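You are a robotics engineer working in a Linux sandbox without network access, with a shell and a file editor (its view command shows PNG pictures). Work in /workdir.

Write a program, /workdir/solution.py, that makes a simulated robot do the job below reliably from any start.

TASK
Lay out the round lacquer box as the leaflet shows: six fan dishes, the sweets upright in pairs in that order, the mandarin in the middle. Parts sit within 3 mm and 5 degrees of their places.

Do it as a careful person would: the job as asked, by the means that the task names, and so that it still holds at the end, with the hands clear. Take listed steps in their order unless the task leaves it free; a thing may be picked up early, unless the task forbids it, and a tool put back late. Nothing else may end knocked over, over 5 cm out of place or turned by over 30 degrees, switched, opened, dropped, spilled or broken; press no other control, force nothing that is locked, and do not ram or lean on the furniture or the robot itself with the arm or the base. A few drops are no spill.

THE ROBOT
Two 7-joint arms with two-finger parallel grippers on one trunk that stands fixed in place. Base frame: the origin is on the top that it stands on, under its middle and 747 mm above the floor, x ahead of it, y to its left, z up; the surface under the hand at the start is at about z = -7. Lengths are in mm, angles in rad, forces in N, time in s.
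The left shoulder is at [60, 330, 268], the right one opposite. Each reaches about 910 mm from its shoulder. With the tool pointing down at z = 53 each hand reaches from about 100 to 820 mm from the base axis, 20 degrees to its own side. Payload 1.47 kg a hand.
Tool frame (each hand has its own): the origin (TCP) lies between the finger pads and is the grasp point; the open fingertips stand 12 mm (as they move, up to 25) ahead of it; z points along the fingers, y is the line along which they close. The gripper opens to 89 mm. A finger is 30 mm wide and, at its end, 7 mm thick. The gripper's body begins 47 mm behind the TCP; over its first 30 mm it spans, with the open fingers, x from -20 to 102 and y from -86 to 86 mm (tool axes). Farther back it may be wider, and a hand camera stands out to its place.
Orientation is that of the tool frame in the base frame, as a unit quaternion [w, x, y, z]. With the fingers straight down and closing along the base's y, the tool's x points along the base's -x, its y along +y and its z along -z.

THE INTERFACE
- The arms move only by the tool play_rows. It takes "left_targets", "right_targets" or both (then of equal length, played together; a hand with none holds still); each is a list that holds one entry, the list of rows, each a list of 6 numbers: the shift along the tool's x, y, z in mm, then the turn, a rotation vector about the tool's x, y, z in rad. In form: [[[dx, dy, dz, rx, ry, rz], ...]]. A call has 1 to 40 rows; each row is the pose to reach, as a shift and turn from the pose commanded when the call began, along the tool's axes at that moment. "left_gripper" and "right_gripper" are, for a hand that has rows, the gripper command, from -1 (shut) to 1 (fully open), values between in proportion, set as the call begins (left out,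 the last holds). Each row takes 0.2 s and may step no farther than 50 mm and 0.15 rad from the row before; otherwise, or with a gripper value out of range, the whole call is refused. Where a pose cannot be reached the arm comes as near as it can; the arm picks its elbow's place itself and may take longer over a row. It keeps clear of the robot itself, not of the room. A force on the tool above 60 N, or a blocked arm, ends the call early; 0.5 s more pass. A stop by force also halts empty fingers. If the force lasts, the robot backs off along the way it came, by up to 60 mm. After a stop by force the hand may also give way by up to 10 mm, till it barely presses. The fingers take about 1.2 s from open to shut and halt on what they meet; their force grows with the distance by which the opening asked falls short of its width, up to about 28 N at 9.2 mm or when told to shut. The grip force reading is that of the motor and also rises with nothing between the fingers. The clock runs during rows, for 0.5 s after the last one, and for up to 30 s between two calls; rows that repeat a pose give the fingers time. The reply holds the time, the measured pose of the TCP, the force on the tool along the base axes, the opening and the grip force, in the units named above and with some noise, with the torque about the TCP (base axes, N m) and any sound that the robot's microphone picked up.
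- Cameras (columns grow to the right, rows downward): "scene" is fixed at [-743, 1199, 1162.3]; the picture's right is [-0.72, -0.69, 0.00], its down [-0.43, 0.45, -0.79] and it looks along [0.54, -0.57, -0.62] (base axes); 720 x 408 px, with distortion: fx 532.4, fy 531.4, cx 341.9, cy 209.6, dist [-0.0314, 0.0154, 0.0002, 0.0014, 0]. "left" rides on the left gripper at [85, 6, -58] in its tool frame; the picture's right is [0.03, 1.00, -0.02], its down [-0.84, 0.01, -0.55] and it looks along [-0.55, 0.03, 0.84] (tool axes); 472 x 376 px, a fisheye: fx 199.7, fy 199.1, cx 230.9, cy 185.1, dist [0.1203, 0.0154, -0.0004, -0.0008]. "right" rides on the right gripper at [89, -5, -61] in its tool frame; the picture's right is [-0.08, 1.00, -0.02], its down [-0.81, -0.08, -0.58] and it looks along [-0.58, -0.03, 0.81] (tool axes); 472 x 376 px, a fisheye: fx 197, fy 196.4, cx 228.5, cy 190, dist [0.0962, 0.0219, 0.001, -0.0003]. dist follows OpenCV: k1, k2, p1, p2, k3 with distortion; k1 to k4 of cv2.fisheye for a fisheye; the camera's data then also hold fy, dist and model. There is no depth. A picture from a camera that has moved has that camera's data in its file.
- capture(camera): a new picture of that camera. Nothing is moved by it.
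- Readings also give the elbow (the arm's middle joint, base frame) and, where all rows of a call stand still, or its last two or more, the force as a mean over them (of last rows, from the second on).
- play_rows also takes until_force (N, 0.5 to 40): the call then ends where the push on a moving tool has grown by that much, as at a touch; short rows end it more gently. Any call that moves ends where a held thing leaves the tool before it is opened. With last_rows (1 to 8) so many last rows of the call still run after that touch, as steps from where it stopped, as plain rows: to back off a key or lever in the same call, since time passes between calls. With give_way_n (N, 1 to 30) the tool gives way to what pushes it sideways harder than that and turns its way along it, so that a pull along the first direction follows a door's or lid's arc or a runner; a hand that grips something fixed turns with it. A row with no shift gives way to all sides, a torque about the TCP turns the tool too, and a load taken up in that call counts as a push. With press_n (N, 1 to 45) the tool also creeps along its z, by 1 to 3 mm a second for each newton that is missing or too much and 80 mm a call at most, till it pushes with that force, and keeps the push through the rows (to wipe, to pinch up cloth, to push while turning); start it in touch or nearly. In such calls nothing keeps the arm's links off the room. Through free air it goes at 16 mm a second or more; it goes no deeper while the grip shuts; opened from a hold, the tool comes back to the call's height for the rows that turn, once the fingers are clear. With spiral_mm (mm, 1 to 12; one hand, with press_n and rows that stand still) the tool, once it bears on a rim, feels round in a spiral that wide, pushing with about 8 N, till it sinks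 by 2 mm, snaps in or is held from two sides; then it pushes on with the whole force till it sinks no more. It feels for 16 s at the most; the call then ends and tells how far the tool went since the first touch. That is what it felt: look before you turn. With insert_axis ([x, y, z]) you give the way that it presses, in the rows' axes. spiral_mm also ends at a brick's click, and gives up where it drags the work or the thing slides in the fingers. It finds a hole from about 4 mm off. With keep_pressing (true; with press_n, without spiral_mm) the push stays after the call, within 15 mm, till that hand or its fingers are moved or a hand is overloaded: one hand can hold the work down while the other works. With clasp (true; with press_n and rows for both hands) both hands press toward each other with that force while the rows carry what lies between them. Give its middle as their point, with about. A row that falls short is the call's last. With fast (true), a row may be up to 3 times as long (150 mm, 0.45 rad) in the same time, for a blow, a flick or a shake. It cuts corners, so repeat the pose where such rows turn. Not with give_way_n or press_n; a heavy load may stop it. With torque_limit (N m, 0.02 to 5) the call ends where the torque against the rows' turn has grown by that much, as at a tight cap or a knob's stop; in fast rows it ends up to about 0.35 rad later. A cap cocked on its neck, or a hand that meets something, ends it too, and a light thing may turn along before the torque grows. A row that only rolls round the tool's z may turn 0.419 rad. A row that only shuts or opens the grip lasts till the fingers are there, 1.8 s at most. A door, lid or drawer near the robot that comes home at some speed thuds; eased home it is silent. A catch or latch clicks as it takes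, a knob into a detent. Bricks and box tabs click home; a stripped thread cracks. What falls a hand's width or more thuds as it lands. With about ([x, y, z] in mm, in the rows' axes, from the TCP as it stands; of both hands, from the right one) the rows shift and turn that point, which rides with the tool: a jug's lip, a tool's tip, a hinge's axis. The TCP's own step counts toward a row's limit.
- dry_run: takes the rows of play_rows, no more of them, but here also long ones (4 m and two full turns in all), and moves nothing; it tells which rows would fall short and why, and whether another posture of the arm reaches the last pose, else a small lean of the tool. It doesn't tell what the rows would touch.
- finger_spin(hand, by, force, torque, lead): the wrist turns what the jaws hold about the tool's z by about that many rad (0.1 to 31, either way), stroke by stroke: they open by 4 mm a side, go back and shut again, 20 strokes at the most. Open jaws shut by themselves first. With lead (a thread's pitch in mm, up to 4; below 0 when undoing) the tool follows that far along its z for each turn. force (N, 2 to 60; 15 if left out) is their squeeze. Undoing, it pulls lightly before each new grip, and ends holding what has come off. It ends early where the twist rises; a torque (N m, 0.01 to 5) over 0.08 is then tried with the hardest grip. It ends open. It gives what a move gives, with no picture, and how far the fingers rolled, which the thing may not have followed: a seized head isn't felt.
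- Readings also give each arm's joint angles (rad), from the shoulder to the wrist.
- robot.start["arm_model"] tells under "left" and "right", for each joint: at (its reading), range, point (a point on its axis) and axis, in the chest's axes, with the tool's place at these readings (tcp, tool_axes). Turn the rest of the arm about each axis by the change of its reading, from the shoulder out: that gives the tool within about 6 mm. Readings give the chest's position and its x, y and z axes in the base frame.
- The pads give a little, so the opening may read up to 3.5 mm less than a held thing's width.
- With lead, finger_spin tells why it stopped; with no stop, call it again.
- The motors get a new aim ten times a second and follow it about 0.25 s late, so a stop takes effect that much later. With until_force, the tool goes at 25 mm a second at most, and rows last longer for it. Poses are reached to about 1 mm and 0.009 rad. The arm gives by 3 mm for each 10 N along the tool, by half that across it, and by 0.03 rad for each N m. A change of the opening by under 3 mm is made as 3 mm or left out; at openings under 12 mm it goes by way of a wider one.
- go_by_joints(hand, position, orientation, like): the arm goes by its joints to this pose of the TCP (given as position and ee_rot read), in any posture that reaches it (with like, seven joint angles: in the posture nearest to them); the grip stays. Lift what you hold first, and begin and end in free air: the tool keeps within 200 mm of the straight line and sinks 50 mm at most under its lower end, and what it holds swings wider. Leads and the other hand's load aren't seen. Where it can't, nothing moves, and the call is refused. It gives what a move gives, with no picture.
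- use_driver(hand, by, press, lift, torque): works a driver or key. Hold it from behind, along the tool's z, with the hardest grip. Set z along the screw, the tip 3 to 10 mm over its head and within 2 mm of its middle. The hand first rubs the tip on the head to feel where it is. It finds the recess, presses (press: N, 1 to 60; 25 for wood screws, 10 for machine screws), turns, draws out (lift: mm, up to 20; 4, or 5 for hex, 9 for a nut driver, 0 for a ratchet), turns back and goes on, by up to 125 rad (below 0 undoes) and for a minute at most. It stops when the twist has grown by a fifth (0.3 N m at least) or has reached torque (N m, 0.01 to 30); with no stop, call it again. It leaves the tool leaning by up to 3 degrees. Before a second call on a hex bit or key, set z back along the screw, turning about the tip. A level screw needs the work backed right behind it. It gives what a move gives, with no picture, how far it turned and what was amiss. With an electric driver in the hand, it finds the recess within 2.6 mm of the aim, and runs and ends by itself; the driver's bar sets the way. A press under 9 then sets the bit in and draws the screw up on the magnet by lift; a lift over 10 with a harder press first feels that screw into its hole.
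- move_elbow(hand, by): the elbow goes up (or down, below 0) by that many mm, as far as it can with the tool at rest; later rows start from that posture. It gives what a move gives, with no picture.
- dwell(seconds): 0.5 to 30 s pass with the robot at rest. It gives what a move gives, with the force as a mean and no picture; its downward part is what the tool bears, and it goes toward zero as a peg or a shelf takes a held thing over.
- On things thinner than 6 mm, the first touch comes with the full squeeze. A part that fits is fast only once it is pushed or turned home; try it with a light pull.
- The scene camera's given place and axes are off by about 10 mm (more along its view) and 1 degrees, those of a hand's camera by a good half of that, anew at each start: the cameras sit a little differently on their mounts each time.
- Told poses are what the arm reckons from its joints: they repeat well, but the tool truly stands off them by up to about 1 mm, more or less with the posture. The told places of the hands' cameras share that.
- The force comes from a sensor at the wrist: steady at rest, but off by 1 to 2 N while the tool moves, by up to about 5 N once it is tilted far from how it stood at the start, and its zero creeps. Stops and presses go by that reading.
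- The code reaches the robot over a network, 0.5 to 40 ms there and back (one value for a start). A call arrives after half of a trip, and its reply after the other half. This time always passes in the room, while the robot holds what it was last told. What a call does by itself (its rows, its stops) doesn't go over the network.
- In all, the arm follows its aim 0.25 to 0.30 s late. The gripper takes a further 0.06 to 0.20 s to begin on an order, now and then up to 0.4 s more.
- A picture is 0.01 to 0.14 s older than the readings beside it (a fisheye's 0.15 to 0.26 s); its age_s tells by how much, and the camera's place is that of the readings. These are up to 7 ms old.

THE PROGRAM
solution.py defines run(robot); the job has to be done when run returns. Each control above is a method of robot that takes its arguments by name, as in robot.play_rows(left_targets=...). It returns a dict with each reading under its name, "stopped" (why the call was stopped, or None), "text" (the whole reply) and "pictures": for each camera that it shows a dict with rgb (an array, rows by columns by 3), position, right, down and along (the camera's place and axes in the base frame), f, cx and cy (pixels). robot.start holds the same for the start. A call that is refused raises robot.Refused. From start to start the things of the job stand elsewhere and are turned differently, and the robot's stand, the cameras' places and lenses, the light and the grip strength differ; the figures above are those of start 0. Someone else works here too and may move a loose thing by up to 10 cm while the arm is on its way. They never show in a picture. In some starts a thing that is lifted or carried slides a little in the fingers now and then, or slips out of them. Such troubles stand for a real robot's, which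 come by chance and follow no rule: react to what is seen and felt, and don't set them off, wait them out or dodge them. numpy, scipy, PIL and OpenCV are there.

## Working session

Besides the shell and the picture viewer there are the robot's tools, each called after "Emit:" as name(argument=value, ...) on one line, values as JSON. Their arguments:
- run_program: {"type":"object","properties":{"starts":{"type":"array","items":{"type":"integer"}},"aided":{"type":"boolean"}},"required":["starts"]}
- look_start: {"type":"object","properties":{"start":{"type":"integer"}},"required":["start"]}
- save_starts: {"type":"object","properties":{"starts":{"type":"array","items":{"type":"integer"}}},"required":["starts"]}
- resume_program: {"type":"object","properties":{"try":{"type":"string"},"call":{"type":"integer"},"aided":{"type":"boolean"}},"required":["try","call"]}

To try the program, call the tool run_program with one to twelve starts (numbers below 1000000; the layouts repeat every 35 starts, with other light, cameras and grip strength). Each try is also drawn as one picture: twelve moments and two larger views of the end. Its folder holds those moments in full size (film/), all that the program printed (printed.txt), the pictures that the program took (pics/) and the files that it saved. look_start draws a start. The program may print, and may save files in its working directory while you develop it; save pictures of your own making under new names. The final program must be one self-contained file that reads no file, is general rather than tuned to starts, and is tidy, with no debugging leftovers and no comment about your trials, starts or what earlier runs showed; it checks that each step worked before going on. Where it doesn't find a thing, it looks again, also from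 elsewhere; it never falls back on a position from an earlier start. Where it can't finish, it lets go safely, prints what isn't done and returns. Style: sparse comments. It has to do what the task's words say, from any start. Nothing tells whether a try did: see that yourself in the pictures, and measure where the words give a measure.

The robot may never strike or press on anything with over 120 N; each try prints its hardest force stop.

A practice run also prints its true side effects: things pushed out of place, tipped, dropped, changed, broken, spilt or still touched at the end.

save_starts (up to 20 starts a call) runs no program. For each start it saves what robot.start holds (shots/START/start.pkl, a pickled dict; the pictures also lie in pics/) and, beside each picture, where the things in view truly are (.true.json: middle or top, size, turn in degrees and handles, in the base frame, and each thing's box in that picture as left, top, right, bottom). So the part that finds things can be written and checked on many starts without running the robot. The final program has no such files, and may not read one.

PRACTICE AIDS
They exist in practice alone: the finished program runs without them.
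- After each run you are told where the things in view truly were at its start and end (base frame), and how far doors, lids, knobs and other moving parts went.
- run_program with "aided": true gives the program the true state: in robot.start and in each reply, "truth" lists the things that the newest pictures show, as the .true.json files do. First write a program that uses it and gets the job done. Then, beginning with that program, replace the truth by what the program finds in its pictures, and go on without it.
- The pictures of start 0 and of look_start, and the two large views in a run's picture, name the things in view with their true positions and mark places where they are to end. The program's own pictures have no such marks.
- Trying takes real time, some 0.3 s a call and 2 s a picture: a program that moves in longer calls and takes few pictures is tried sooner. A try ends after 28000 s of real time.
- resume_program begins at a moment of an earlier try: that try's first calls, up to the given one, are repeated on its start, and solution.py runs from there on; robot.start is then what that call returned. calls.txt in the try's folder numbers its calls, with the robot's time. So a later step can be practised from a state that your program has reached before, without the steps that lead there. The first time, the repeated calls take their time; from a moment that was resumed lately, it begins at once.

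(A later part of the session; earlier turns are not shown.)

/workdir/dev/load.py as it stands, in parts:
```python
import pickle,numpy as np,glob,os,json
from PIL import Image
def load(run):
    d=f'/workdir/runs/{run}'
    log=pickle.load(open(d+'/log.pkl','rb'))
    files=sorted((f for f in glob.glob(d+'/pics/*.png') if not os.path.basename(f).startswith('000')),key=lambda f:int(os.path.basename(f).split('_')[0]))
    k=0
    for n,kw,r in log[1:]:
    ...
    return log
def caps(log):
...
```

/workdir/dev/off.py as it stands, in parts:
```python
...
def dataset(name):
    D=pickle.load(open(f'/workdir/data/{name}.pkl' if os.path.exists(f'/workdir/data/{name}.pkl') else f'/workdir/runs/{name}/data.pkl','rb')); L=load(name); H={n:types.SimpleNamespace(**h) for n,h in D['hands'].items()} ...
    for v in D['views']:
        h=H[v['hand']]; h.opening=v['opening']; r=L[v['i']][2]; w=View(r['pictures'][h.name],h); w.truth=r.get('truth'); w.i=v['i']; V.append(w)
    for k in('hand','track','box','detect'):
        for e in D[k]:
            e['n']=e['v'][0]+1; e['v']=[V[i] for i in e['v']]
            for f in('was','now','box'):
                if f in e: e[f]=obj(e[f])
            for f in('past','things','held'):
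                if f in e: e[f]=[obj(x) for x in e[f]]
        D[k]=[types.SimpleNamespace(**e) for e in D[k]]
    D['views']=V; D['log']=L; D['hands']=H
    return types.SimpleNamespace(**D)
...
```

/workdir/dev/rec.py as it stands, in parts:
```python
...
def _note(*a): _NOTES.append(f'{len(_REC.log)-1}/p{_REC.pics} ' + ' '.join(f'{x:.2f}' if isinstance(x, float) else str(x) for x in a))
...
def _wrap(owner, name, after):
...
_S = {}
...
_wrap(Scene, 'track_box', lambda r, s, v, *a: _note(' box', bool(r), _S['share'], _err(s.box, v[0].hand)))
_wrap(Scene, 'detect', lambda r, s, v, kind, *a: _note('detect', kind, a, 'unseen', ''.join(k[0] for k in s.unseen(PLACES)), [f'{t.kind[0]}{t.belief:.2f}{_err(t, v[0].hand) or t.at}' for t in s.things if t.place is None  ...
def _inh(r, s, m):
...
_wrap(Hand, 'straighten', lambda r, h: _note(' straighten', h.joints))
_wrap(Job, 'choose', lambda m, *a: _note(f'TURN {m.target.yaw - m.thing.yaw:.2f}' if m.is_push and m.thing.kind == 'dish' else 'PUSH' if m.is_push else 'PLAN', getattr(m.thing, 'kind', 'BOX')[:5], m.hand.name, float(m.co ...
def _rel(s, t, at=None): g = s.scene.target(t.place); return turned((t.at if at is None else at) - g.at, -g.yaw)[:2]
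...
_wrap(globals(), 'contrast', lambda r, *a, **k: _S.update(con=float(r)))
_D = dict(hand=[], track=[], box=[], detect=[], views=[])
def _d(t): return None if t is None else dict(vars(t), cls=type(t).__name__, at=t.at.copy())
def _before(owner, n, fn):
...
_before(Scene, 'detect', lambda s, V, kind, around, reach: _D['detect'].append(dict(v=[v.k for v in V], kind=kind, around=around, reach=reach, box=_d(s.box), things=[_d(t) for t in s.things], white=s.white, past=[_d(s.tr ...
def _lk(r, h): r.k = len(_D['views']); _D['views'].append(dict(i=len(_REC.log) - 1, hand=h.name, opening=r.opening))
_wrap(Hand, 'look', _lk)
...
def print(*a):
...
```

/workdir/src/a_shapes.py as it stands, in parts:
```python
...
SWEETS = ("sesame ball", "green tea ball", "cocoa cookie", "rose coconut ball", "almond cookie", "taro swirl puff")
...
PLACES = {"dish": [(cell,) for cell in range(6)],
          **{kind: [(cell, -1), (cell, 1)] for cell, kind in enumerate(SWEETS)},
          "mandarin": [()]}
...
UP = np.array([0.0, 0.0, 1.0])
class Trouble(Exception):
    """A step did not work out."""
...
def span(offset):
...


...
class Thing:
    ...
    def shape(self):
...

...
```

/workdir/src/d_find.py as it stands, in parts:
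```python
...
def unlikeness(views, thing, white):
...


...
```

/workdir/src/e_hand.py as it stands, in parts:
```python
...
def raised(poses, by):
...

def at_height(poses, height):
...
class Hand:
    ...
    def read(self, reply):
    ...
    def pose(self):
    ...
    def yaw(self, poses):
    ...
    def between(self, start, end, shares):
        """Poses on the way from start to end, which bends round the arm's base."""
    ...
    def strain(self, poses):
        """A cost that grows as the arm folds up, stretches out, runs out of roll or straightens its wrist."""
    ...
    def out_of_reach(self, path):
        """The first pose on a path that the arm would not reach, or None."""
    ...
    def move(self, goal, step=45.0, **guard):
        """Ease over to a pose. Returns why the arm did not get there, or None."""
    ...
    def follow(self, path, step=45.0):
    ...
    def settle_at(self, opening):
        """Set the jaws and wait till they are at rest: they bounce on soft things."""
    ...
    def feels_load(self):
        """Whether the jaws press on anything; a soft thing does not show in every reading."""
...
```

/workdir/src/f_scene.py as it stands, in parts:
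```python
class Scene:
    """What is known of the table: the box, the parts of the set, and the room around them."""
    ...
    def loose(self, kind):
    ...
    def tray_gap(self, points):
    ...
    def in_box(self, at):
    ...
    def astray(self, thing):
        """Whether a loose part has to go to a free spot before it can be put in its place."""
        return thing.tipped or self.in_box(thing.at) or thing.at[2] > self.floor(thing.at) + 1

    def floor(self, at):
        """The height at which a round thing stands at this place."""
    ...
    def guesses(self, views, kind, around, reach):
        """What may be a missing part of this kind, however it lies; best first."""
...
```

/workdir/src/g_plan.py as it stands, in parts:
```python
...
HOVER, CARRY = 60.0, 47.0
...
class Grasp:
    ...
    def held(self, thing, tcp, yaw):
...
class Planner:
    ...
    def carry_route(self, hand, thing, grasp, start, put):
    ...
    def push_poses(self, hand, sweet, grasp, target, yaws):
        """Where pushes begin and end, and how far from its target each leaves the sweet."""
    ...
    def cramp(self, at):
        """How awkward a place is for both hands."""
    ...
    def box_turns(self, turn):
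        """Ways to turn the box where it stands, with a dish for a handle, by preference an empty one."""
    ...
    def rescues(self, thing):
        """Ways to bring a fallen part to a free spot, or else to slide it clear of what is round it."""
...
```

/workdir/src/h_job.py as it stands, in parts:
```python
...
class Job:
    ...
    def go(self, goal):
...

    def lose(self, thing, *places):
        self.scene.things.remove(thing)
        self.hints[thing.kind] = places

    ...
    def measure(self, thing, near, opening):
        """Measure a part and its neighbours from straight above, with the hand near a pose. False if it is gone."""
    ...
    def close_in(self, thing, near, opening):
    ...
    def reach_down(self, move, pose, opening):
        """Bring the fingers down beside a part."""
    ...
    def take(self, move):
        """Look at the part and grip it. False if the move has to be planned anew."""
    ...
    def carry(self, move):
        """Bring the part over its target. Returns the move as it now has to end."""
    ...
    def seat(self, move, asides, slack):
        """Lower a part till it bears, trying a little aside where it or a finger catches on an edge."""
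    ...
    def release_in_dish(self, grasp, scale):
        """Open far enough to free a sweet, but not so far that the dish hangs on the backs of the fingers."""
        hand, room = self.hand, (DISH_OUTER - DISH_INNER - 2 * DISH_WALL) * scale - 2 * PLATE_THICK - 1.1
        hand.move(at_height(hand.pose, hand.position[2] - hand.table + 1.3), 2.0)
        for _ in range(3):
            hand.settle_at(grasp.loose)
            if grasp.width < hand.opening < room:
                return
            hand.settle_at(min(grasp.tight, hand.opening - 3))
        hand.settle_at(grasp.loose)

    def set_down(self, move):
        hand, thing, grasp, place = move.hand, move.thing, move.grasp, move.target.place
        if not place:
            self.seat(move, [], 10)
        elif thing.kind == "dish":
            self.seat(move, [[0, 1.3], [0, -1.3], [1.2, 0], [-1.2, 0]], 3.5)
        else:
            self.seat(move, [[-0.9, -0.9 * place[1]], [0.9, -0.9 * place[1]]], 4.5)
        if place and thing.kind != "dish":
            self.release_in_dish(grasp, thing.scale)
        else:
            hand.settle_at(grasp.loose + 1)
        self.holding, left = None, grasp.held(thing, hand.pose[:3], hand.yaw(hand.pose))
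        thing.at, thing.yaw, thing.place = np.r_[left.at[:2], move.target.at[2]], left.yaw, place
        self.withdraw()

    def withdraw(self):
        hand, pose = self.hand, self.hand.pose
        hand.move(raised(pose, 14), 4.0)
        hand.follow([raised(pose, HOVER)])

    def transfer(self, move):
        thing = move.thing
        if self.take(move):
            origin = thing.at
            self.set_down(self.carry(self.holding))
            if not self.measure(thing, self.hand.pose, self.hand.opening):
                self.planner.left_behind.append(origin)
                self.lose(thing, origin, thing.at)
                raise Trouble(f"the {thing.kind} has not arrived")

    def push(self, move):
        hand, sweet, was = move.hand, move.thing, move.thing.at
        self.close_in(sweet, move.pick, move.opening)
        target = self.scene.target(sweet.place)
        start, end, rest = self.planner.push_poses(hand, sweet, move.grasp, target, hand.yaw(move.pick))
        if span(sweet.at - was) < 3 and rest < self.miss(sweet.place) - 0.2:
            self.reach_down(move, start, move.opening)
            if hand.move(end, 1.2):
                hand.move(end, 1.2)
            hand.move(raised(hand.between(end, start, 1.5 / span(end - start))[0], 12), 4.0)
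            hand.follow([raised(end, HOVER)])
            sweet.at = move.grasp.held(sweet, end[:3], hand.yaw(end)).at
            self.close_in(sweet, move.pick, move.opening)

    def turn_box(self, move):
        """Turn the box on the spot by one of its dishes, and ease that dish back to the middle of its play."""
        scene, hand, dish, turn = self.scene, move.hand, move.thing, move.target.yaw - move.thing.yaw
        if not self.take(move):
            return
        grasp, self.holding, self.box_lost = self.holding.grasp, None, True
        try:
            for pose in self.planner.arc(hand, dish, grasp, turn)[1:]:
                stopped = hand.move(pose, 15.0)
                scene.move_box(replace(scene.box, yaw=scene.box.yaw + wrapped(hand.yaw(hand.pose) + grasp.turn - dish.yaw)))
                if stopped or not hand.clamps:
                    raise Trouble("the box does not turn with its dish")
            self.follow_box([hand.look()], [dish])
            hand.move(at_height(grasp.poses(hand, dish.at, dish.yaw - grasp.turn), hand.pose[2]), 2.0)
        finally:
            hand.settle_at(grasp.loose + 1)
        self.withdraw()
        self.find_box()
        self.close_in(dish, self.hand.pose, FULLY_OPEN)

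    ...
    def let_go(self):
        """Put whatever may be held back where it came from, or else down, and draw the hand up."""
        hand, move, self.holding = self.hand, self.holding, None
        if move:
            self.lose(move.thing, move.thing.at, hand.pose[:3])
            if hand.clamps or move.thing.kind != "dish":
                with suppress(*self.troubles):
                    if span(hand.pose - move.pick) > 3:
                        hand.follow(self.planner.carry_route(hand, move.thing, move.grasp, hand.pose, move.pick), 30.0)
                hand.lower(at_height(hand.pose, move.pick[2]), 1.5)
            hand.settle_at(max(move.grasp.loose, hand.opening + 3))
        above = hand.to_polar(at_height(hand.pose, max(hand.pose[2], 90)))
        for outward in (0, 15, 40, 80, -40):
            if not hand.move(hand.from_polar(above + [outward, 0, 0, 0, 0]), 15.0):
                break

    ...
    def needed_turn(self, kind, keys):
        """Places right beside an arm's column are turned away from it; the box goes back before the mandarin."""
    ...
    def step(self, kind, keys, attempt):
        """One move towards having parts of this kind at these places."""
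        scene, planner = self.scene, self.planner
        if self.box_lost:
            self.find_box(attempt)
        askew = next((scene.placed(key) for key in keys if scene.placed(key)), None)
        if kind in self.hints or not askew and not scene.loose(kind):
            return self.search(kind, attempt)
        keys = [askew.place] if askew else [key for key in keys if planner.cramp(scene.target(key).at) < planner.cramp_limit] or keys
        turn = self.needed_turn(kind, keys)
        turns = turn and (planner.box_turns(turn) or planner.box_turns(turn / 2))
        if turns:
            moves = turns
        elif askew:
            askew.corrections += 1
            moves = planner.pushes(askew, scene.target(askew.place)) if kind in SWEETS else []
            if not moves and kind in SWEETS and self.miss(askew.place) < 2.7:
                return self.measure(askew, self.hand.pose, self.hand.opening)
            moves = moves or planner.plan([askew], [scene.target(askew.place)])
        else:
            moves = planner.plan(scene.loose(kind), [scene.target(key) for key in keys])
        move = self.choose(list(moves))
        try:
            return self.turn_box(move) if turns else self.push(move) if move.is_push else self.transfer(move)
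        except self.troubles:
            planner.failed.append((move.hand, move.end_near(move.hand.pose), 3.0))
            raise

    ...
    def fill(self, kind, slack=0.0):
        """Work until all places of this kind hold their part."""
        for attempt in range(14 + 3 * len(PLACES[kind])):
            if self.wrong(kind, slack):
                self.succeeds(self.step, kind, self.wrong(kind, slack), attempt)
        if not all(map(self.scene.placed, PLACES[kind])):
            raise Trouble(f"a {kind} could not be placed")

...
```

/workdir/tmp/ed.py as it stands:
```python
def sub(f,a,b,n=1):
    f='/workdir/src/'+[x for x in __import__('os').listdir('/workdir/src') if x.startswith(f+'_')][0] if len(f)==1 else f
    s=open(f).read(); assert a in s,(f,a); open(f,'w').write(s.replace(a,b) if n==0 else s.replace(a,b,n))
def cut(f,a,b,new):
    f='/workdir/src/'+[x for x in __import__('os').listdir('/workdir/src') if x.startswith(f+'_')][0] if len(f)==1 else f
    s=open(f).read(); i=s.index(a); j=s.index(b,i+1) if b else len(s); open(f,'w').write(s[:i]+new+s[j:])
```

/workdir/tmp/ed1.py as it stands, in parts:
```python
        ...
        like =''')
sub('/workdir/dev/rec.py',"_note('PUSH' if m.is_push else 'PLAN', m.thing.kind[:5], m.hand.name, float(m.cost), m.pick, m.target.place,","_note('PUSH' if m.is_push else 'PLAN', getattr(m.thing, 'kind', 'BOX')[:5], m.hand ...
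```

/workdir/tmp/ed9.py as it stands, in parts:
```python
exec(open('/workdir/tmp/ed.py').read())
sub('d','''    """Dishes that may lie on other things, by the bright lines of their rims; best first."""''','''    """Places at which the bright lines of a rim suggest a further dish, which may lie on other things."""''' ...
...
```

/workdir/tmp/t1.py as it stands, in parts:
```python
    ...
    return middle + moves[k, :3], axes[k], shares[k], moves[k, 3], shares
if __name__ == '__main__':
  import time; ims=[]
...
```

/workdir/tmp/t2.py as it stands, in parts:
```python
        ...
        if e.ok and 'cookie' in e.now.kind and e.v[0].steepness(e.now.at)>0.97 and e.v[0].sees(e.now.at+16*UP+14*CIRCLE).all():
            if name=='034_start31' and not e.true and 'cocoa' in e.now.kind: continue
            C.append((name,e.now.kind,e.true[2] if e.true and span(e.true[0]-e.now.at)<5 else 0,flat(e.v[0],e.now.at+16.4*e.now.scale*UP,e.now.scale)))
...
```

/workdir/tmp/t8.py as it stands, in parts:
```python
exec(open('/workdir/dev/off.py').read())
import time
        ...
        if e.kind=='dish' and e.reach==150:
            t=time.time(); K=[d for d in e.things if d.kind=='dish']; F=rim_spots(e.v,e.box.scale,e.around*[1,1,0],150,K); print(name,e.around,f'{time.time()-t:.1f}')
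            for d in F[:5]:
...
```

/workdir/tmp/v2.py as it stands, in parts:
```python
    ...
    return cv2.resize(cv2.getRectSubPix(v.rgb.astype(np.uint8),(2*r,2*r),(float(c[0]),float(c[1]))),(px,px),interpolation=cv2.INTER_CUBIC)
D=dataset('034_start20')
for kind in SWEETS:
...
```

```bash
cd /workdir && cat > tmp/ed10.py <<'E'
exec(open('/workdir/tmp/ed.py').read())
sub('f','''        return thing.tipped or self.in_box(thing.at) or thing.at[2] > self.floor(thing.at) + 1''',
'''        off_limits = self.tray_gap(thing.at) > 0 if thing.kind in SWEETS else self.in_box(thing.at)
        return off_limits or thing.tipped or thing.at[2] > self.floor(thing.at) + 1''')
sub('h','''        hand.move(at_height(hand.pose, hand.position[2] - hand.table + 1.3), 2.0)
        for _ in range(3):''','''        for _ in range(3):''')
cut('h','    def set_down(','    def withdraw(','''    def set_down(self, move):
        """Lower the part and let it go. False if it may have slipped out before that."""
        hand, thing, grasp, place = move.hand, move.thing, move.grasp, move.target.place
        if not place:
            self.seat(move, [], 24 if thing.tipped else 10)
        elif thing.kind == "dish":
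            self.seat(move, [[0, 1.3], [0, -1.3], [1.2, 0], [-1.2, 0]], 3.5)
        else:
            self.seat(move, [[-0.9, -0.9 * place[1]], [0.9, -0.9 * place[1]]], 4.5)
        if thing.kind in SWEETS:
            hand.move(at_height(hand.pose, hand.position[2] - hand.table + 1.3), 2.0)
        was_held = hand.feels_load()
        if place and thing.kind in SWEETS:
            self.release_in_dish(grasp, thing.scale)
        else:
            hand.settle_at(grasp.loose + 1)
        self.holding, left = None, grasp.held(thing, hand.pose[:3], hand.yaw(hand.pose))
        thing.at, thing.yaw, thing.place = np.r_[left.at[:2], move.target.at[2]], left.yaw, place
        self.withdraw()
        return was_held

''')
cut('h','    def transfer(','    def turn_box(','''    def transfer(self, move):
        thing = move.thing
        if self.take(move):
            origin, was_astray = thing.at, thing.place is None and self.scene.astray(thing)
            was_held = self.set_down(self.carry(self.holding))
            if not was_astray and not self.measure(thing, self.hand.pose, self.hand.opening):
                self.planner.left_behind.append(origin)
                self.lose(thing, origin, thing.at)
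                raise Trouble(f"the {thing.kind} has not arrived")
            if was_astray or not was_held:
                self.lose(thing, thing.at, origin)

    def push(self, move):
        hand, sweet, was = move.hand, move.thing, move.thing.at
        self.close_in(sweet, move.pick, move.opening)
        target = self.scene.target(sweet.place) if sweet.place else move.target
        start, end, rest = self.planner.push_poses(hand, sweet, move.grasp, target, hand.yaw(move.pick))
        if span(sweet.at - was) < 3 and rest < span(sweet.at - target.at) - 0.2:
            self.reach_down(move, start, move.opening)
            if hand.move(end, 1.2):
                hand.move(end, 1.2)
            hand.move(raised(hand.between(end, start, 1.5 / span(end - start))[0], 12), 4.0)
            hand.follow([raised(end, HOVER)])
            sweet.at = move.grasp.held(sweet, end[:3], hand.yaw(end)).at
            if sweet.tipped:
                self.lose(sweet, sweet.at)
            else:
                self.close_in(sweet, move.pick, move.opening)

''')
sub('h','''            self.lose(move.thing, move.thing.at, hand.pose[:3])
''','''            places = move.thing.at, hand.pose[:3]
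            self.lose(move.thing, *(places if hand.feels_load() else places[::-1]))
''')
sub('h','''    def lose(self, thing, *places):
''','''    def lose(self, thing, *places):
        """Forget a part, so that it is looked for and examined at these places."""
''')
cut('h','        keys = [askew.place] if askew else','        elif askew:','''        keys = [askew.place] if askew else [key for key in keys if planner.cramp(scene.target(key).at) < planner.cramp_limit] or keys
        stray = next(filter(scene.astray, scene.loose(kind)), None)
        turn = not stray and self.needed_turn(kind, keys)
        turns = turn and (planner.box_turns(turn) or planner.box_turns(turn / 2))
        if turns:
            moves = turns
        elif stray:
            moves = planner.rescues(stray)
            if not moves:
                return self.lose(stray, stray.at)
''')
sub('h','range(14 + 3 * len(PLACES[kind]))','range(24 + 3 * len(PLACES[kind]))')
# recorder
sub('/workdir/dev/rec.py',"lambda r, s, v, kind, *a: _note('detect', kind, a,","lambda r, s, v, kinds, *a: _note('detect', kinds[0], a,")
sub('/workdir/dev/rec.py',"(t.kind == kind or kind in SWEETS and t.kind in SWEETS)","t.kind in kinds")
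sub('/workdir/dev/rec.py',"detect=[], views=[])","detect=[], views=[], guess=[], confirm=[])")
sub('/workdir/dev/rec.py',"def _lk(r, h):","""def _tt(kind, at):
    T = next((r['truth'] for n, k, r in _REC.log[::-1] if n == 'capture' and any(kind.split()[0] in t['name'] and 'centre' in t and span(np.array(t['centre']) - at) < 25 for t in r.get('truth') or []) and r is not None), []) if 0 else [t for n, k, r in _REC.log[-20:] if n == 'capture' for t in r.get('truth') or []]
    T = sorted((t for t in T if kind.split()[0] in t['name'] and 'centre' in t and span(np.array(t['centre']) - at) < 25), key=lambda t: span(np.array(t['centre']) - at))
    return T[0] if T else None
def _scn(s, V): return dict(v=[v.k for v in V], box=_d(s.box), things=[_d(t) for t in s.things], white=s.white, past=[_d(s.tray)])
def _cf(s, V, g, eye):
    e = dict(_scn(s, V), was=_d(g), eye=eye, true=_tt(g.kind, g.at)); _D['confirm'].append(e); n = len(s.things)
    def done(r):
        t, sh = _S['lie']; T = e['true']; e['ok'] = len(s.things) > n
        _note('CONFIRM', g.kind[:5], e['ok'], t.at, t.place, f'lean{np.degrees(np.arccos(t.up[2])):.0f} s{sh:.2f}', _S.get('col'), 'true', T and (T['tilt'], np.array(T['centre']) - t.middle - V[0].hand.table * UP))
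    return done
_before(Scene, 'confirm', _cf)
_wrap(globals(), 'lie_of_round', lambda r, *a: _S.update(lie=r)); _wrap(globals(), 'lie_of_dish', lambda r, *a: _S.update(lie=r))
_before(Scene, 'guesses', lambda s, V, kind, around, reach: _D['guess'].append(dict(_scn(s, V), kind=kind, around=around, reach=reach)) or (lambda r: _note('GUESS', kind[:5], around, [f'{g.at}{g.belief:.2f}' for g in r[:4]])))
def _lk(r, h):""")
sub('/workdir/dev/rec.py',"'PUSH' if m.is_push else 'PLAN'","'PUSH' if m.is_push else 'ROLL' if m.rolled else 'PLAN'")
sub('/workdir/dev/off.py',"for k in('hand','track','box','detect'):\n        for e in D[k]:","for k in('hand','track','box','detect','guess','confirm'):\n        for e in D.setdefault(k,[]):")
E
python tmp/ed10.py; cat > tmp/e16.py <<'E'
_P_DISH, _P_SWEET = 0.5, 0.5
_carry = Job.carry
def _sab(self, move):
    S, P, h, t, g = self.scene, self.planner, move.hand, move.thing, move.grasp
    if 'rng' not in _S: _S['rng'] = np.random.default_rng(int(S.box.at[0] * 10)); _S['done'] = set()
    rng, key = _S['rng'], (t.kind, sum(x.kind == t.kind and x.place is not None for x in S.things))
    if move.target.place is None or key in _S['done']: return _carry(self, move)
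    _S['done'].add(key)
    if rng.random() > (_P_DISH if t.kind == 'dish' else _P_SWEET): return _carry(self, move)
    mode = rng.choice(['target', 'box', 'box', 'way']); d = span(move.put - move.pick)
    share = dict(target=1 - rng.uniform(0, 15) / d, box=1 - min(rng.uniform(15, 130) / d, 1), way=rng.uniform(0, 1))[mode]
    p = h.between(move.pick, move.put, share)[0]; p[3] = move.put[3] + np.clip(p[3] - move.put[3], -.5, .5)
    h.follow(P.carry_route(h, t, g, h.pose, p), 30.0)
    if t.kind in SWEETS and rng.random() < 0.7:
        q = h.pose.copy(); q[4] = 0.95 if g.tilt < 0.4 else -0.3; q[2] += 6
        if h.strain(q) < 1 and h.out_of_reach([q]) is None: h.follow([q])
    h.settle_at(g.width + 10); h.settle_at(g.tight); _note('SABOTAGE', t.kind, mode, h.pose)
    raise Trouble('sab ' + t.kind[:2])
Job.carry = _sab
E
./mk tmp/e16.py; cat > tmp/t9.py <<'E'
exec(open('/workdir/dev/off.py').read())
import time
def scene(e):
    S=Scene(); S.box=e.box; S.tray=e.past[0]; S.things=[replace(t,up=np.array(getattr(t,'up',UP))) for t in e.things]; S.white=e.white; S.room=types.SimpleNamespace(gap=lambda p:np.full(p.shape[:-1],99.0)); return S
if __name__=='__main__':
  for name in ('034_start20','034_start31'):
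    D=dataset(name)
    for e in D.detect:
        if e.kind!='dish' and e.reach==150:
            S=scene(e); t=time.time(); G=S.guesses(e.v,e.kind,e.around,170)
            print(name,e.n,e.kind[:5],e.around,f'{time.time()-t:.1f}',[f'{g.at[:2].round()} {g.belief:.2f} {unlikeness(e.v,g,S.white):.1f}' for g in G[:4]],[(t['centre'][:2],t['tilt']) for t in e.v[0].truth if e.kind in t['name']])
E
python tmp/t9.py
```

```text
2240 solution.py
034_start20 59 green [ 267.86 -150.95    4.19] 0.3 ['[ 269. -151.] 0.99 0.6', '[263. -74.] 0.65 5.5', '[380. -11.] 0.69 5.7', '[334.  -6.] 0.68 6.0'] [([268.0, -151.0], 0), ([414.0, -14.0], 0)]
034_start20 67 cocoa [ 312.38 -238.5     4.19] 0.3 ['[329. -61.] 0.83 2.0', '[ 294. -407.] 0.86 3.5', '[ 214. -273.] 0.60 6.2', '[ 236. -119.] 0.67 6.4'] [([365.0, -212.0], 0), ([436.0, 91.0], 180)]
034_start20 73 cocoa [445.53  64.69  11.81] 0.3 ['[445.  65.] 1.00 1.4', '[440. 100.] 1.00 1.5', '[319.  72.] 0.89 2.4', '[590. 123.] 0.81 3.3'] [([446.0, 65.0], 0), ([440.0, 100.0], 180)]
034_start20 76 cocoa [445.3   65.6   12.28] 0.3 ['[445.  65.] 0.98 1.7', '[441. 102.] 1.00 1.8', '[321.  72.] 1.00 2.1', '[321.  38.] 0.80 2.9'] [([446.0, 65.0], 0), ([441.0, 101.0], 180)]
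034_start20 80 cocoa [348.93 -73.3    4.19] 0.3 ['[384.  99.] 0.85 1.8', '[344. 103.] 0.78 1.8', '[237.  24.] 0.68 4.7', '[383. -50.] 0.71 5.2'] [([446.0, 65.0], 0), ([441.0, 101.0], 180)]
034_start20 84 cocoa [321.95  78.22   7.84] 0.3 ['[442. 102.] 0.95 1.4', '[359.  19.] 0.76 3.4', '[328.  46.] 0.86 4.2', '[251.  19.] 0.69 6.0'] [([446.0, 65.0], 0), ([441.0, 101.0], 180)]
034_start31 67 cocoa [ 415.18 -343.57    4.29] 0.3 ['[ 349. -192.] 0.78 5.2', '[ 305. -414.] 0.59 5.5', '[ 467. -283.] 0.47 5.8', '[ 579. -337.] 0.42 6.1'] [([420.0, 5.0], 0), ([333.0, -62.0], 0)]
034_start31 77 rose  [ 279.51 -223.5     4.29] 0.2 ['[235. -50.] 0.71 5.4', '[ 396. -247.] 0.57 6.1', '[ 439. -268.] 0.64 6.1', '[ 315. -134.] 0.65 6.1'] [([170.0, -327.0], 0), ([394.0, 34.0], 0)]
```

Emit:
run_program(starts=[20,31,25,14,27,8], aided=true)

```text
start 20: the program ran to its end; ended at 3298 s after 2123 calls; force stops 0; side effects: none; picture: runs/037_start20/film.png
truly, at the start (base frame, mm): round lacquer box middle [362.0, 54.0, 3.0], turned -100.0 degrees; fan dish middle [208.0, 278.0, 5.0], turned 169.0 degrees; fan dish middle [151.0, 442.0, 5.0], turned 96.0 degrees; fan dish middle [391.0, 269.0, 5.0], turned -79.0 degrees; fan dish middle [387.0, 435.0, 5.0], turned -169.0 degrees; fan dish middle [477.0, 255.0, 5.0], turned -104.0 degrees; fan dish middle [584.0, 416.0, 5.0], turned -78.0 degrees; sesame ball middle [348.0, -133.0, 11.0], turned -115.0 degrees; sesame ball middle [368.0, -284.0, 11.0], turned -73.0 degrees; green tea ball middle [268.0, -151.0, 11.0], turned 64.0 degrees; green tea ball middle [234.0, -205.0, 11.0], turned 130.0 degrees; cocoa cookie middle [365.0, -212.0, 6.0], turned -20.0 degrees; cocoa cookie middle [312.0, -239.0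, 6.0], turned 92.0 degrees; rose coconut ball middle [427.0, -302.0, 11.0], turned -154.0 degrees; rose coconut ball middle [449.0, -215.0, 11.0], turned -54.0 degrees; almond cookie middle [257.0, -103.0, 6.0], turned -172.0 degrees
truly, at the end (base frame, mm): round lacquer box middle [361.0, 54.0, 3.0], turned -100.0 degrees; fan dish middle [348.0, -23.0, 13.0], turned 170.0 degrees; fan dish middle [302.0, 106.0, 13.0], turned 50.0 degrees; fan dish middle [376.0, 132.0, 13.0], turned -10.0 degrees; fan dish middle [288.0, 27.0, 13.0], turned 111.0 degrees; fan dish middle [422.0, 3.0, 13.0], turned -130.0 degrees; fan dish middle [436.0, 81.0, 13.0], turned -70.0 degrees; sesame ball middle [340.0, -35.0, 19.0], turned 40.0 degrees; sesame ball middle [369.0, -31.0, 19.0], turned -11.0 degrees; green tea ball middle [438.0, 15.0, 19.0], turned 20.0 degrees; green tea ball middle [413.0, -14.0, 19.0], turned 159.0 degrees; cocoa cookie middle [433.0, 99.0, 14.0], turned -79.0 degrees; cocoa cookie middle [445.0, 65.0, 14.0], turned 137.0 degrees; rose coconut ball middle [358.0, 139.0, 19.0], turned 130.0 degrees; rose coconut ball middle [396.0, 131.0, 19.0], turned -29.0 degrees; almond cookie middle [311.0, 122.0, 14.0], turned 83.0 degrees
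sab di
sab di
sab di
sab di
sab se
the sesame ball is not squarely in the fingers
Giving up: a taro swirl puff could not be placed
Not done: sesame ball, 2 of 2 not in place
Not done: taro swirl puff, 1 of 2 not in place
Not done: mandarin, 1 of 1 not in place
d 0.7/1.1 0.6/0.5 1.1/0.7 0.2/1.3 0.6/2.0 0.8/1.3 s 13.5/16.3 3.1/3.6 g 0.9/0.9 1.4/1.3 c 1.1/0.7 0.2/1.5 r 1.0/2.2 1.7 a 0.0/1.2 0.5/1.8 t 1.3 - m -
calls 2124 pics 393 real 2217 s, robot 2043 s

start 31: the program ran to its end; ended at 4781 s after 3032 calls; force stops 0; side effects: none; picture: runs/037_start31/film.png
truly, at the start (base frame, mm): round lacquer box middle [342.0, -33.0, 4.0], turned 99.0 degrees; fan dish middle [223.0, 207.0, 5.0], turned 14.0 degrees; fan dish middle [270.0, 406.0, 5.0], turned 13.0 degrees; fan dish middle [380.0, 175.0, 5.0], turned -102.0 degrees; fan dish middle [414.0, 303.0, 5.0], turned -90.0 degrees; fan dish middle [483.0, 176.0, 5.0], turned -107.0 degrees; fan dish middle [661.0, 238.0, 5.0], turned 99.0 degrees; sesame ball middle [338.0, -325.0, 12.0], turned -24.0 degrees; sesame ball middle [258.0, -330.0, 12.0], turned -69.0 degrees; green tea ball middle [208.0, -251.0, 12.0], turned 113.0 degrees; green tea ball middle [357.0, -403.0, 12.0], turned 167.0 degrees; cocoa cookie middle [310.0, -382.0, 7.0], turned -91.0 degrees; cocoa cookie middle [415.0, -344.0, 7.0], turned -120.0 degrees; rose coconut ball middle [170.0, -327.0, 12.0], turned -116.0 degrees; rose coconut ball middle [280.0, -224.0, 12.0], turned -13.0 degrees; almond cookie middle [221.0, -182.0, 7.0], turned 122.0 degrees
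truly, at the end (base frame, mm): round lacquer box middle [347.0, -36.0, 4.0], turned 98.0 degrees; fan dish middle [336.0, 44.0, 14.0], turned 8.0 degrees; fan dish middle [284.0, -87.0, 14.0], turned 129.0 degrees; fan dish middle [422.0, -66.0, 14.0], turned -112.0 degrees; fan dish middle [359.0, -116.0, 14.0], turned -172.0 degrees; fan dish middle [411.0, 14.0, 14.0], turned -52.0 degrees; fan dish middle [272.0, -6.0, 14.0], turned 67.0 degrees; sesame ball middle [338.0, -115.0, 20.0], turned 112.0 degrees; sesame ball middle [380.0, -112.0, 20.0], turned -1.0 degrees; green tea ball middle [419.0, -85.0, 20.0], turned 73.0 degrees; green tea ball middle [432.0, -50.0, 20.0], turned -2.0 degrees; cocoa cookie middle [426.0, 2.0, 15.0], turned -27.0 degrees; cocoa cookie middle [401.0, 32.0, 15.0], turned 29.0 degrees; rose coconut ball middle [316.0, 45.0, 20.0], turned -135.0 degrees; rose coconut ball middle [354.0, 50.0, 20.0], turned -135.0 degrees; almond cookie middle [263.0, -14.0, 15.0], turned -122.0 degrees
sab di
sab di
sab di
sab se
the fingers met something beside the sesame ball
the fingers met something beside the sesame ball
Giving up: a almond cookie could not be placed
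Not done: sesame ball, 2 of 2 not in place
Not done: almond cookie, 1 of 2 not in place
Not done: taro swirl puff, 2 of 2 not in place
Not done: mandarin, 1 of 1 not in place
d 1.1/0.7 1.8/0.3 0.8/0.3 1.1/0.3 0.8/0.3 0.1/1.5 s 9.8/7.8 6.1/5.6 g 1.0/1.2 1.4/1.0 c 1.0/1.2 0.6/0.9 r 0.6/0.9 0.5/0.3 a 2.2 -/8.6T180 t - - m -
calls 3033 pics 599 real 3179 s, robot 2956 s

start 25: the program ran to its end; ended at 2787 s after 1762 calls; force stops 0; side effects: none; picture: runs/037_start25/film.png
truly, at the start (base frame, mm): round lacquer box middle [338.0, -68.0, 6.0], turned -88.0 degrees; fan dish middle [169.0, 154.0, 7.0], turned -17.0 degrees; fan dish middle [192.0, 318.0, 7.0], turned -86.0 degrees; fan dish middle [363.0, 200.0, 7.0], turned -100.0 degrees; fan dish middle [351.0, 313.0, 7.0], turned 87.0 degrees; fan dish middle [484.0, 200.0, 7.0], turned -78.0 degrees; fan dish middle [523.0, 359.0, 7.0], turned 16.0 degrees; sesame ball middle [174.0, -305.0, 14.0], turned 113.0 degrees; sesame ball middle [376.0, -388.0, 14.0], turned -11.0 degrees; green tea ball middle [246.0, -351.0, 14.0], turned -92.0 degrees; green tea ball middle [285.0, -248.0, 14.0], turned 48.0 degrees; cocoa cookie middle [299.0, -379.0, 9.0], turned 14.0 degrees; cocoa cookie middle [358.0, -440.0, 9.0], turned 137.0 degrees; rose coconut ball middle [396.0, -339.0, 14.0], turned 121.0 degrees; rose coconut ball middle [348.0, -277.0, 14.0], turned -177.0 degrees; almond cookie middle [196.0, -269.0, 9.0], turned -36.0 degrees
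truly, at the end (base frame, mm): round lacquer box middle [338.0, -68.0, 6.0], turned -88.0 degrees; fan dish middle [273.0, -110.0, 15.0], turned 123.0 degrees; fan dish middle [336.0, 9.0, 15.0], turned 2.0 degrees; fan dish middle [341.0, -145.0, 15.0], turned -177.0 degrees; fan dish middle [270.0, -32.0, 15.0], turned 62.0 degrees; sesame ball middle [323.0, -150.0, 22.0], turned 17.0 degrees; cocoa cookie middle [358.0, -440.0, 9.0], turned 137.0 degrees; rose coconut ball middle [396.0, -339.0, 14.0], turned 121.0 degrees; rose coconut ball middle [348.0, -277.0, 14.0], turned -177.0 degrees; almond cookie middle [196.0, -269.0, 9.0], turned -36.0 degrees; almond cookie middle [289.0, -306.0, 9.0], turned -72.0 degrees; taro swirl puff middle [238.0, -230.0, 14.0], turned -151.0 degrees; taro swirl puff middle [333.0, -333.0, 14.0], turned -85.0 degrees; mandarin middle [228.0, -501.0, 16.0], turned -135.0 degrees; wax strawberry middle [164.0, -874.0, 25.0], turned 87.0 degrees; wax strawberry middle [160.0, -927.0, 25.0], turned -154.0 degrees
sab di
sab di
sab di
sab di
the dish does not go into its place
sab gr
Giving up: a cocoa cookie could not be placed
Not done: sesame ball, 1 of 2 not in place
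Not done: green tea ball, 1 of 2 not in place
Not done: cocoa cookie, 2 of 2 not in place
Not done: rose coconut ball, 2 of 2 not in place
Not done: almond cookie, 2 of 2 not in place
Not done: taro swirl puff, 2 of 2 not in place
Not done: mandarin, 1 of 1 not in place
d 1.1/0.7 0.9/0.6 1.5/0.8 1.6/0.9 1.2/0.7 0.2/1.2 s 1.7/0.9 3.9/4.0 g 3.0/0.2T122 -/8.4 c - - r - - a - - t - - m -
calls 1763 pics 322 real 1907 s, robot 1736 s

start 14: the program ran to its end; ended at 3710 s after 2470 calls; force stops 0; side effects: sweet green broken; picture: runs/037_start14/film.png
truly, at the start (base frame, mm): round lacquer box middle [321.0, -32.0, 7.0], turned -88.0 degrees; fan dish middle [141.0, 157.0, 9.0], turned 120.0 degrees; fan dish middle [256.0, 332.0, 9.0], turned 73.0 degrees; fan dish middle [317.0, 171.0, 9.0], turned -123.0 degrees; fan dish middle [615.0, 234.0, 9.0], turned -129.0 degrees; fan dish middle [492.0, 203.0, 9.0], turned -114.0 degrees; fan dish middle [486.0, 373.0, 9.0], turned 38.0 degrees; sesame ball middle [351.0, -279.0, 15.0], turned 172.0 degrees; sesame ball middle [263.0, -344.0, 15.0], turned 81.0 degrees; green tea ball middle [286.0, -199.0, 15.0], turned 167.0 degrees; green tea ball middle [340.0, -220.0, 15.0], turned -3.0 degrees; cocoa cookie middle [246.0, -264.0, 10.0], turned -91.0 degrees; cocoa cookie middle [442.0, -311.0, 10.0], turned -81.0 degrees; rose coconut ball middle [396.0, -197.0, 15.0], turned 115.0 degrees; rose coconut ball middle [307.0, -267.0, 15.0], turned 100.0 degrees; almond cookie middle [406.0, -274.0, 10.0], turned 129.0 degrees
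truly, at the end (base frame, mm): round lacquer box middle [320.0, -31.0, 7.0], turned -85.0 degrees; fan dish middle [248.0, 3.0, 17.0], turned 65.0 degrees; fan dish middle [314.0, 49.0, 17.0], turned 4.0 degrees; fan dish middle [326.0, -110.0, 17.0], turned -175.0 degrees; fan dish middle [392.0, -64.0, 17.0], turned -115.0 degrees; fan dish middle [255.0, -76.0, 17.0], turned 125.0 degrees; fan dish middle [385.0, 15.0, 17.0], turned -55.0 degrees; sesame ball middle [308.0, -114.0, 23.0], turned 150.0 degrees; sesame ball middle [346.0, -112.0, 23.0], turned 129.0 degrees; green tea ball middle [402.0, -49.0, 23.0], turned 151.0 degrees; green tea ball middle [387.0, -82.0, 23.0], turned -34.0 degrees; cocoa cookie middle [378.0, 33.0, 18.0], turned -153.0 degrees; cocoa cookie middle [400.0, 2.0, 18.0], turned 26.0 degrees; rose coconut ball middle [293.0, 52.0, 23.0], turned 164.0 degrees; rose coconut ball middle [331.0, 54.0, 23.0], turned 133.0 degrees; almond cookie middle [238.0, -14.0, 18.0], turned 82.0 degrees
sab di
the dish does not go into its place
sab di
sab di
the dish is not where it was
sab di
d 0.4/0.9 0.6/0.5 0.4/0.5 0.8/1.4 0.7/0.5 0.7/0.5 s 1.4/1.5 0.4/0.4 g 0.4/1.6 1.6/1.5 c 1.2/1.3 0.6/1.1 r 0.3/1.0 1.1/1.9 a 1.6 1.2/1.7 t 1.0 1.3 m 1.4
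calls 2471 pics 454 real 2560 s, robot 2351 s

start 27: the program ran to its end; ended at 3266 s after 2088 calls; force stops 0; side effects: none; picture: runs/037_start27/film.png
truly, at the start (base frame, mm): round lacquer box middle [353.0, 92.0, 9.0], turned -94.0 degrees; fan dish middle [150.0, 204.0, 10.0], turned -173.0 degrees; fan dish middle [278.0, 514.0, 10.0], turned 72.0 degrees; fan dish middle [247.0, 286.0, 10.0], turned -105.0 degrees; fan dish middle [393.0, 441.0, 10.0], turned -102.0 degrees; fan dish middle [402.0, 306.0, 10.0], turned 95.0 degrees; fan dish middle [527.0, 429.0, 10.0], turned -78.0 degrees; sesame ball middle [469.0, -98.0, 17.0], turned -20.0 degrees; sesame ball middle [286.0, -230.0, 17.0], turned -54.0 degrees; green tea ball middle [382.0, -117.0, 17.0], turned 130.0 degrees; green tea ball middle [354.0, -230.0, 17.0], turned 44.0 degrees; cocoa cookie middle [312.0, -171.0, 12.0], turned 46.0 degrees; cocoa cookie middle [453.0, -155.0, 12.0], turned 102.0 degrees; rose coconut ball middle [265.0, -162.0, 17.0], turned -170.0 degrees; rose coconut ball middle [373.0, -171.0, 17.0], turned 167.0 degrees; almond cookie middle [409.0, -246.0, 12.0], turned 43.0 degrees
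truly, at the end (base frame, mm): round lacquer box middle [353.0, 92.0, 9.0], turned -94.0 degrees; fan dish middle [284.0, 58.0, 18.0], turned 115.0 degrees; fan dish middle [289.0, 136.0, 18.0], turned 56.0 degrees; fan dish middle [360.0, 170.0, 18.0], turned -4.0 degrees; fan dish middle [423.0, 127.0, 18.0], turned -64.0 degrees; fan dish middle [348.0, 15.0, 18.0], turned 175.0 degrees; fan dish middle [418.0, 49.0, 18.0], turned -124.0 degrees; sesame ball middle [329.0, 12.0, 24.0], turned 96.0 degrees; sesame ball middle [366.0, 9.0, 24.0], turned 158.0 degrees; green tea ball middle [433.0, 62.0, 24.0], turned 144.0 degrees; green tea ball middle [410.0, 32.0, 24.0], turned 62.0 degrees; cocoa cookie middle [435.0, 110.0, 19.0], turned -4.0 degrees; cocoa cookie middle [418.0, 144.0, 19.0], turned 49.0 degrees; rose coconut ball middle [378.0, 173.0, 24.0], turned 170.0 degrees; rose coconut ball middle [341.0, 176.0, 24.0], turned 65.0 degrees; almond cookie middle [275.0, 123.0, 19.0], turned 36.0 degrees
sab di
sab di
sab di
sab se
sab se
sab gr
d 0.7/0.9 0.9/0.7 0.4/0.8 1.0/1.6 0.4/0.7 0.7/1.1 s 0.9/0.6 1.4/0.2 g 1.3/1.3 1.8/1.7 c 1.1/0.9 0.8/0.8 r 1.3/0.9 1.4/1.6 a 1.7 0.4/1.0 t 1.0 1.4 m 0.4
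calls 2089 pics 347 real 2244 s, robot 2089 s

start 8: the program ran to its end; ended at 5646 s after 3765 calls; force stops 1, the hardest at 60 N; side effects: none; picture: runs/037_start8/film.png
truly, at the start (base frame, mm): round lacquer box middle [345.0, -173.0, 0.0], turned -104.0 degrees; fan dish middle [141.0, 1.0, 2.0], turned -41.0 degrees; fan dish middle [203.0, 257.0, 2.0], turned 31.0 degrees; fan dish middle [299.0, 24.0, 2.0], turned -162.0 degrees; fan dish middle [330.0, 183.0, 2.0], turned -65.0 degrees; fan dish middle [416.0, 89.0, 2.0], turned -16.0 degrees; fan dish middle [536.0, 142.0, 2.0], turned 172.0 degrees; sesame ball middle [396.0, -346.0, 8.0], turned -159.0 degrees; sesame ball middle [316.0, -377.0, 8.0], turned 149.0 degrees; green tea ball middle [254.0, -440.0, 8.0], turned -112.0 degrees; green tea ball middle [307.0, -503.0, 8.0], turned 34.0 degrees; cocoa cookie middle [318.0, -442.0, 3.0], turned 76.0 degrees; cocoa cookie middle [440.0, -397.0, 3.0], turned -112.0 degrees; rose coconut ball middle [391.0, -418.0, 8.0], turned -56.0 degrees; rose coconut ball middle [414.0, -459.0, 8.0], turned -131.0 degrees; almond cookie middle [360.0, -491.0, 3.0], turned -131.0 degrees
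truly, at the end (base frame, mm): round lacquer box middle [277.0, -153.0, 0.0], turned -104.0 degrees; fan dish middle [296.0, -75.0, 10.0], turned -13.0 degrees; fan dish middle [258.0, -229.0, 10.0], turned 167.0 degrees; fan dish middle [335.0, -208.0, 10.0], turned -133.0 degrees; fan dish middle [354.0, -130.0, 10.0], turned -73.0 degrees; fan dish middle [220.0, -97.0, 10.0], turned 46.0 degrees; fan dish middle [201.0, -176.0, 10.0], turned 107.0 degrees; sesame ball middle [239.0, -230.0, 16.0], turned -115.0 degrees; sesame ball middle [276.0, -237.0, 16.0], turned 159.0 degrees; green tea ball middle [325.0, -224.0, 16.0], turned 151.0 degrees; green tea ball middle [351.0, -196.0, 16.0], turned -20.0 degrees; cocoa cookie middle [364.0, -146.0, 11.0], turned -55.0 degrees; cocoa cookie middle [352.0, -111.0, 11.0], turned -38.0 degrees; rose coconut ball middle [278.0, -67.0, 16.0], turned -18.0 degrees; rose coconut ball middle [315.0, -76.0, 16.0], turned 57.0 degrees; almond cookie middle [205.0, -109.0, 11.0], turned -141.0 degrees
the box was not felt where it was seen
sab di
sab di
sab gr
sab co
sab ro
d 0.4/1.3 0.4/0.8 0.5/1.2 0.5/0.8 0.4/0.7 1.1/1.2 s 0.7/1.1 0.9/1.7 g 1.0/1.6 0.1/1.3 c 0.5/2.9 1.5/0.5 r 0.5/1.1 0.5/0.6 a 0.5 1.0/1.4 t 1.6 0.5 m 1.5
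calls 3766 pics 748 real 3873 s, robot 3591 s
```

```bash
cd /workdir && for r in 20 31 25 14 27 8; do cp runs/037_start$r/data.pkl data/037_start$r.pkl; done; ./mk && ls -la solution.py src/ && wc src/*.py && df -h /workdir | tail -1 && mkdir -p data/src_037 && cp src/*.py data/src_037/
```

```text
2221 solution.py
-rw-r--r-- 1 agent agent 115044 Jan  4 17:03 solution.py

src/:
total 132
drwxr-xr-x  2 agent agent  4096 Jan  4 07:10 .
drwxr-xr-x 10 agent agent  4096 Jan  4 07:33 ..
-rw-r--r--  1 agent agent 11264 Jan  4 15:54 a_shapes.py
-rw-r--r--  1 agent agent  4165 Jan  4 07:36 b_view.py
-rw-r--r--  1 agent agent 12201 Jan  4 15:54 c_fit.py
-rw-r--r--  1 agent agent 14090 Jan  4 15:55 d_find.py
-rw-r--r--  1 agent agent  9383 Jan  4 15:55 e_hand.py
-rw-r--r--  1 agent agent  8455 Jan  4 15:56 f_scene.py
-rw-r--r--  1 agent agent 21731 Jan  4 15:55 g_plan.py
-rw-r--r--  1 agent agent 24691 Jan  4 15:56 h_job.py
   290   1541  11264 src/a_shapes.py
    88    420   4165 src/b_view.py
   234   1539  12201 src/c_fit.py
   264   1764  14090 src/d_find.py
   189   1086   9383 src/e_hand.py
   161   1055   8455 src/f_scene.py
   370   2668  21731 src/g_plan.py
   502   2547  24691 src/h_job.py
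  2098  12620 105980 total
/dev/vda        252G  7.2G   74G   9% /
```

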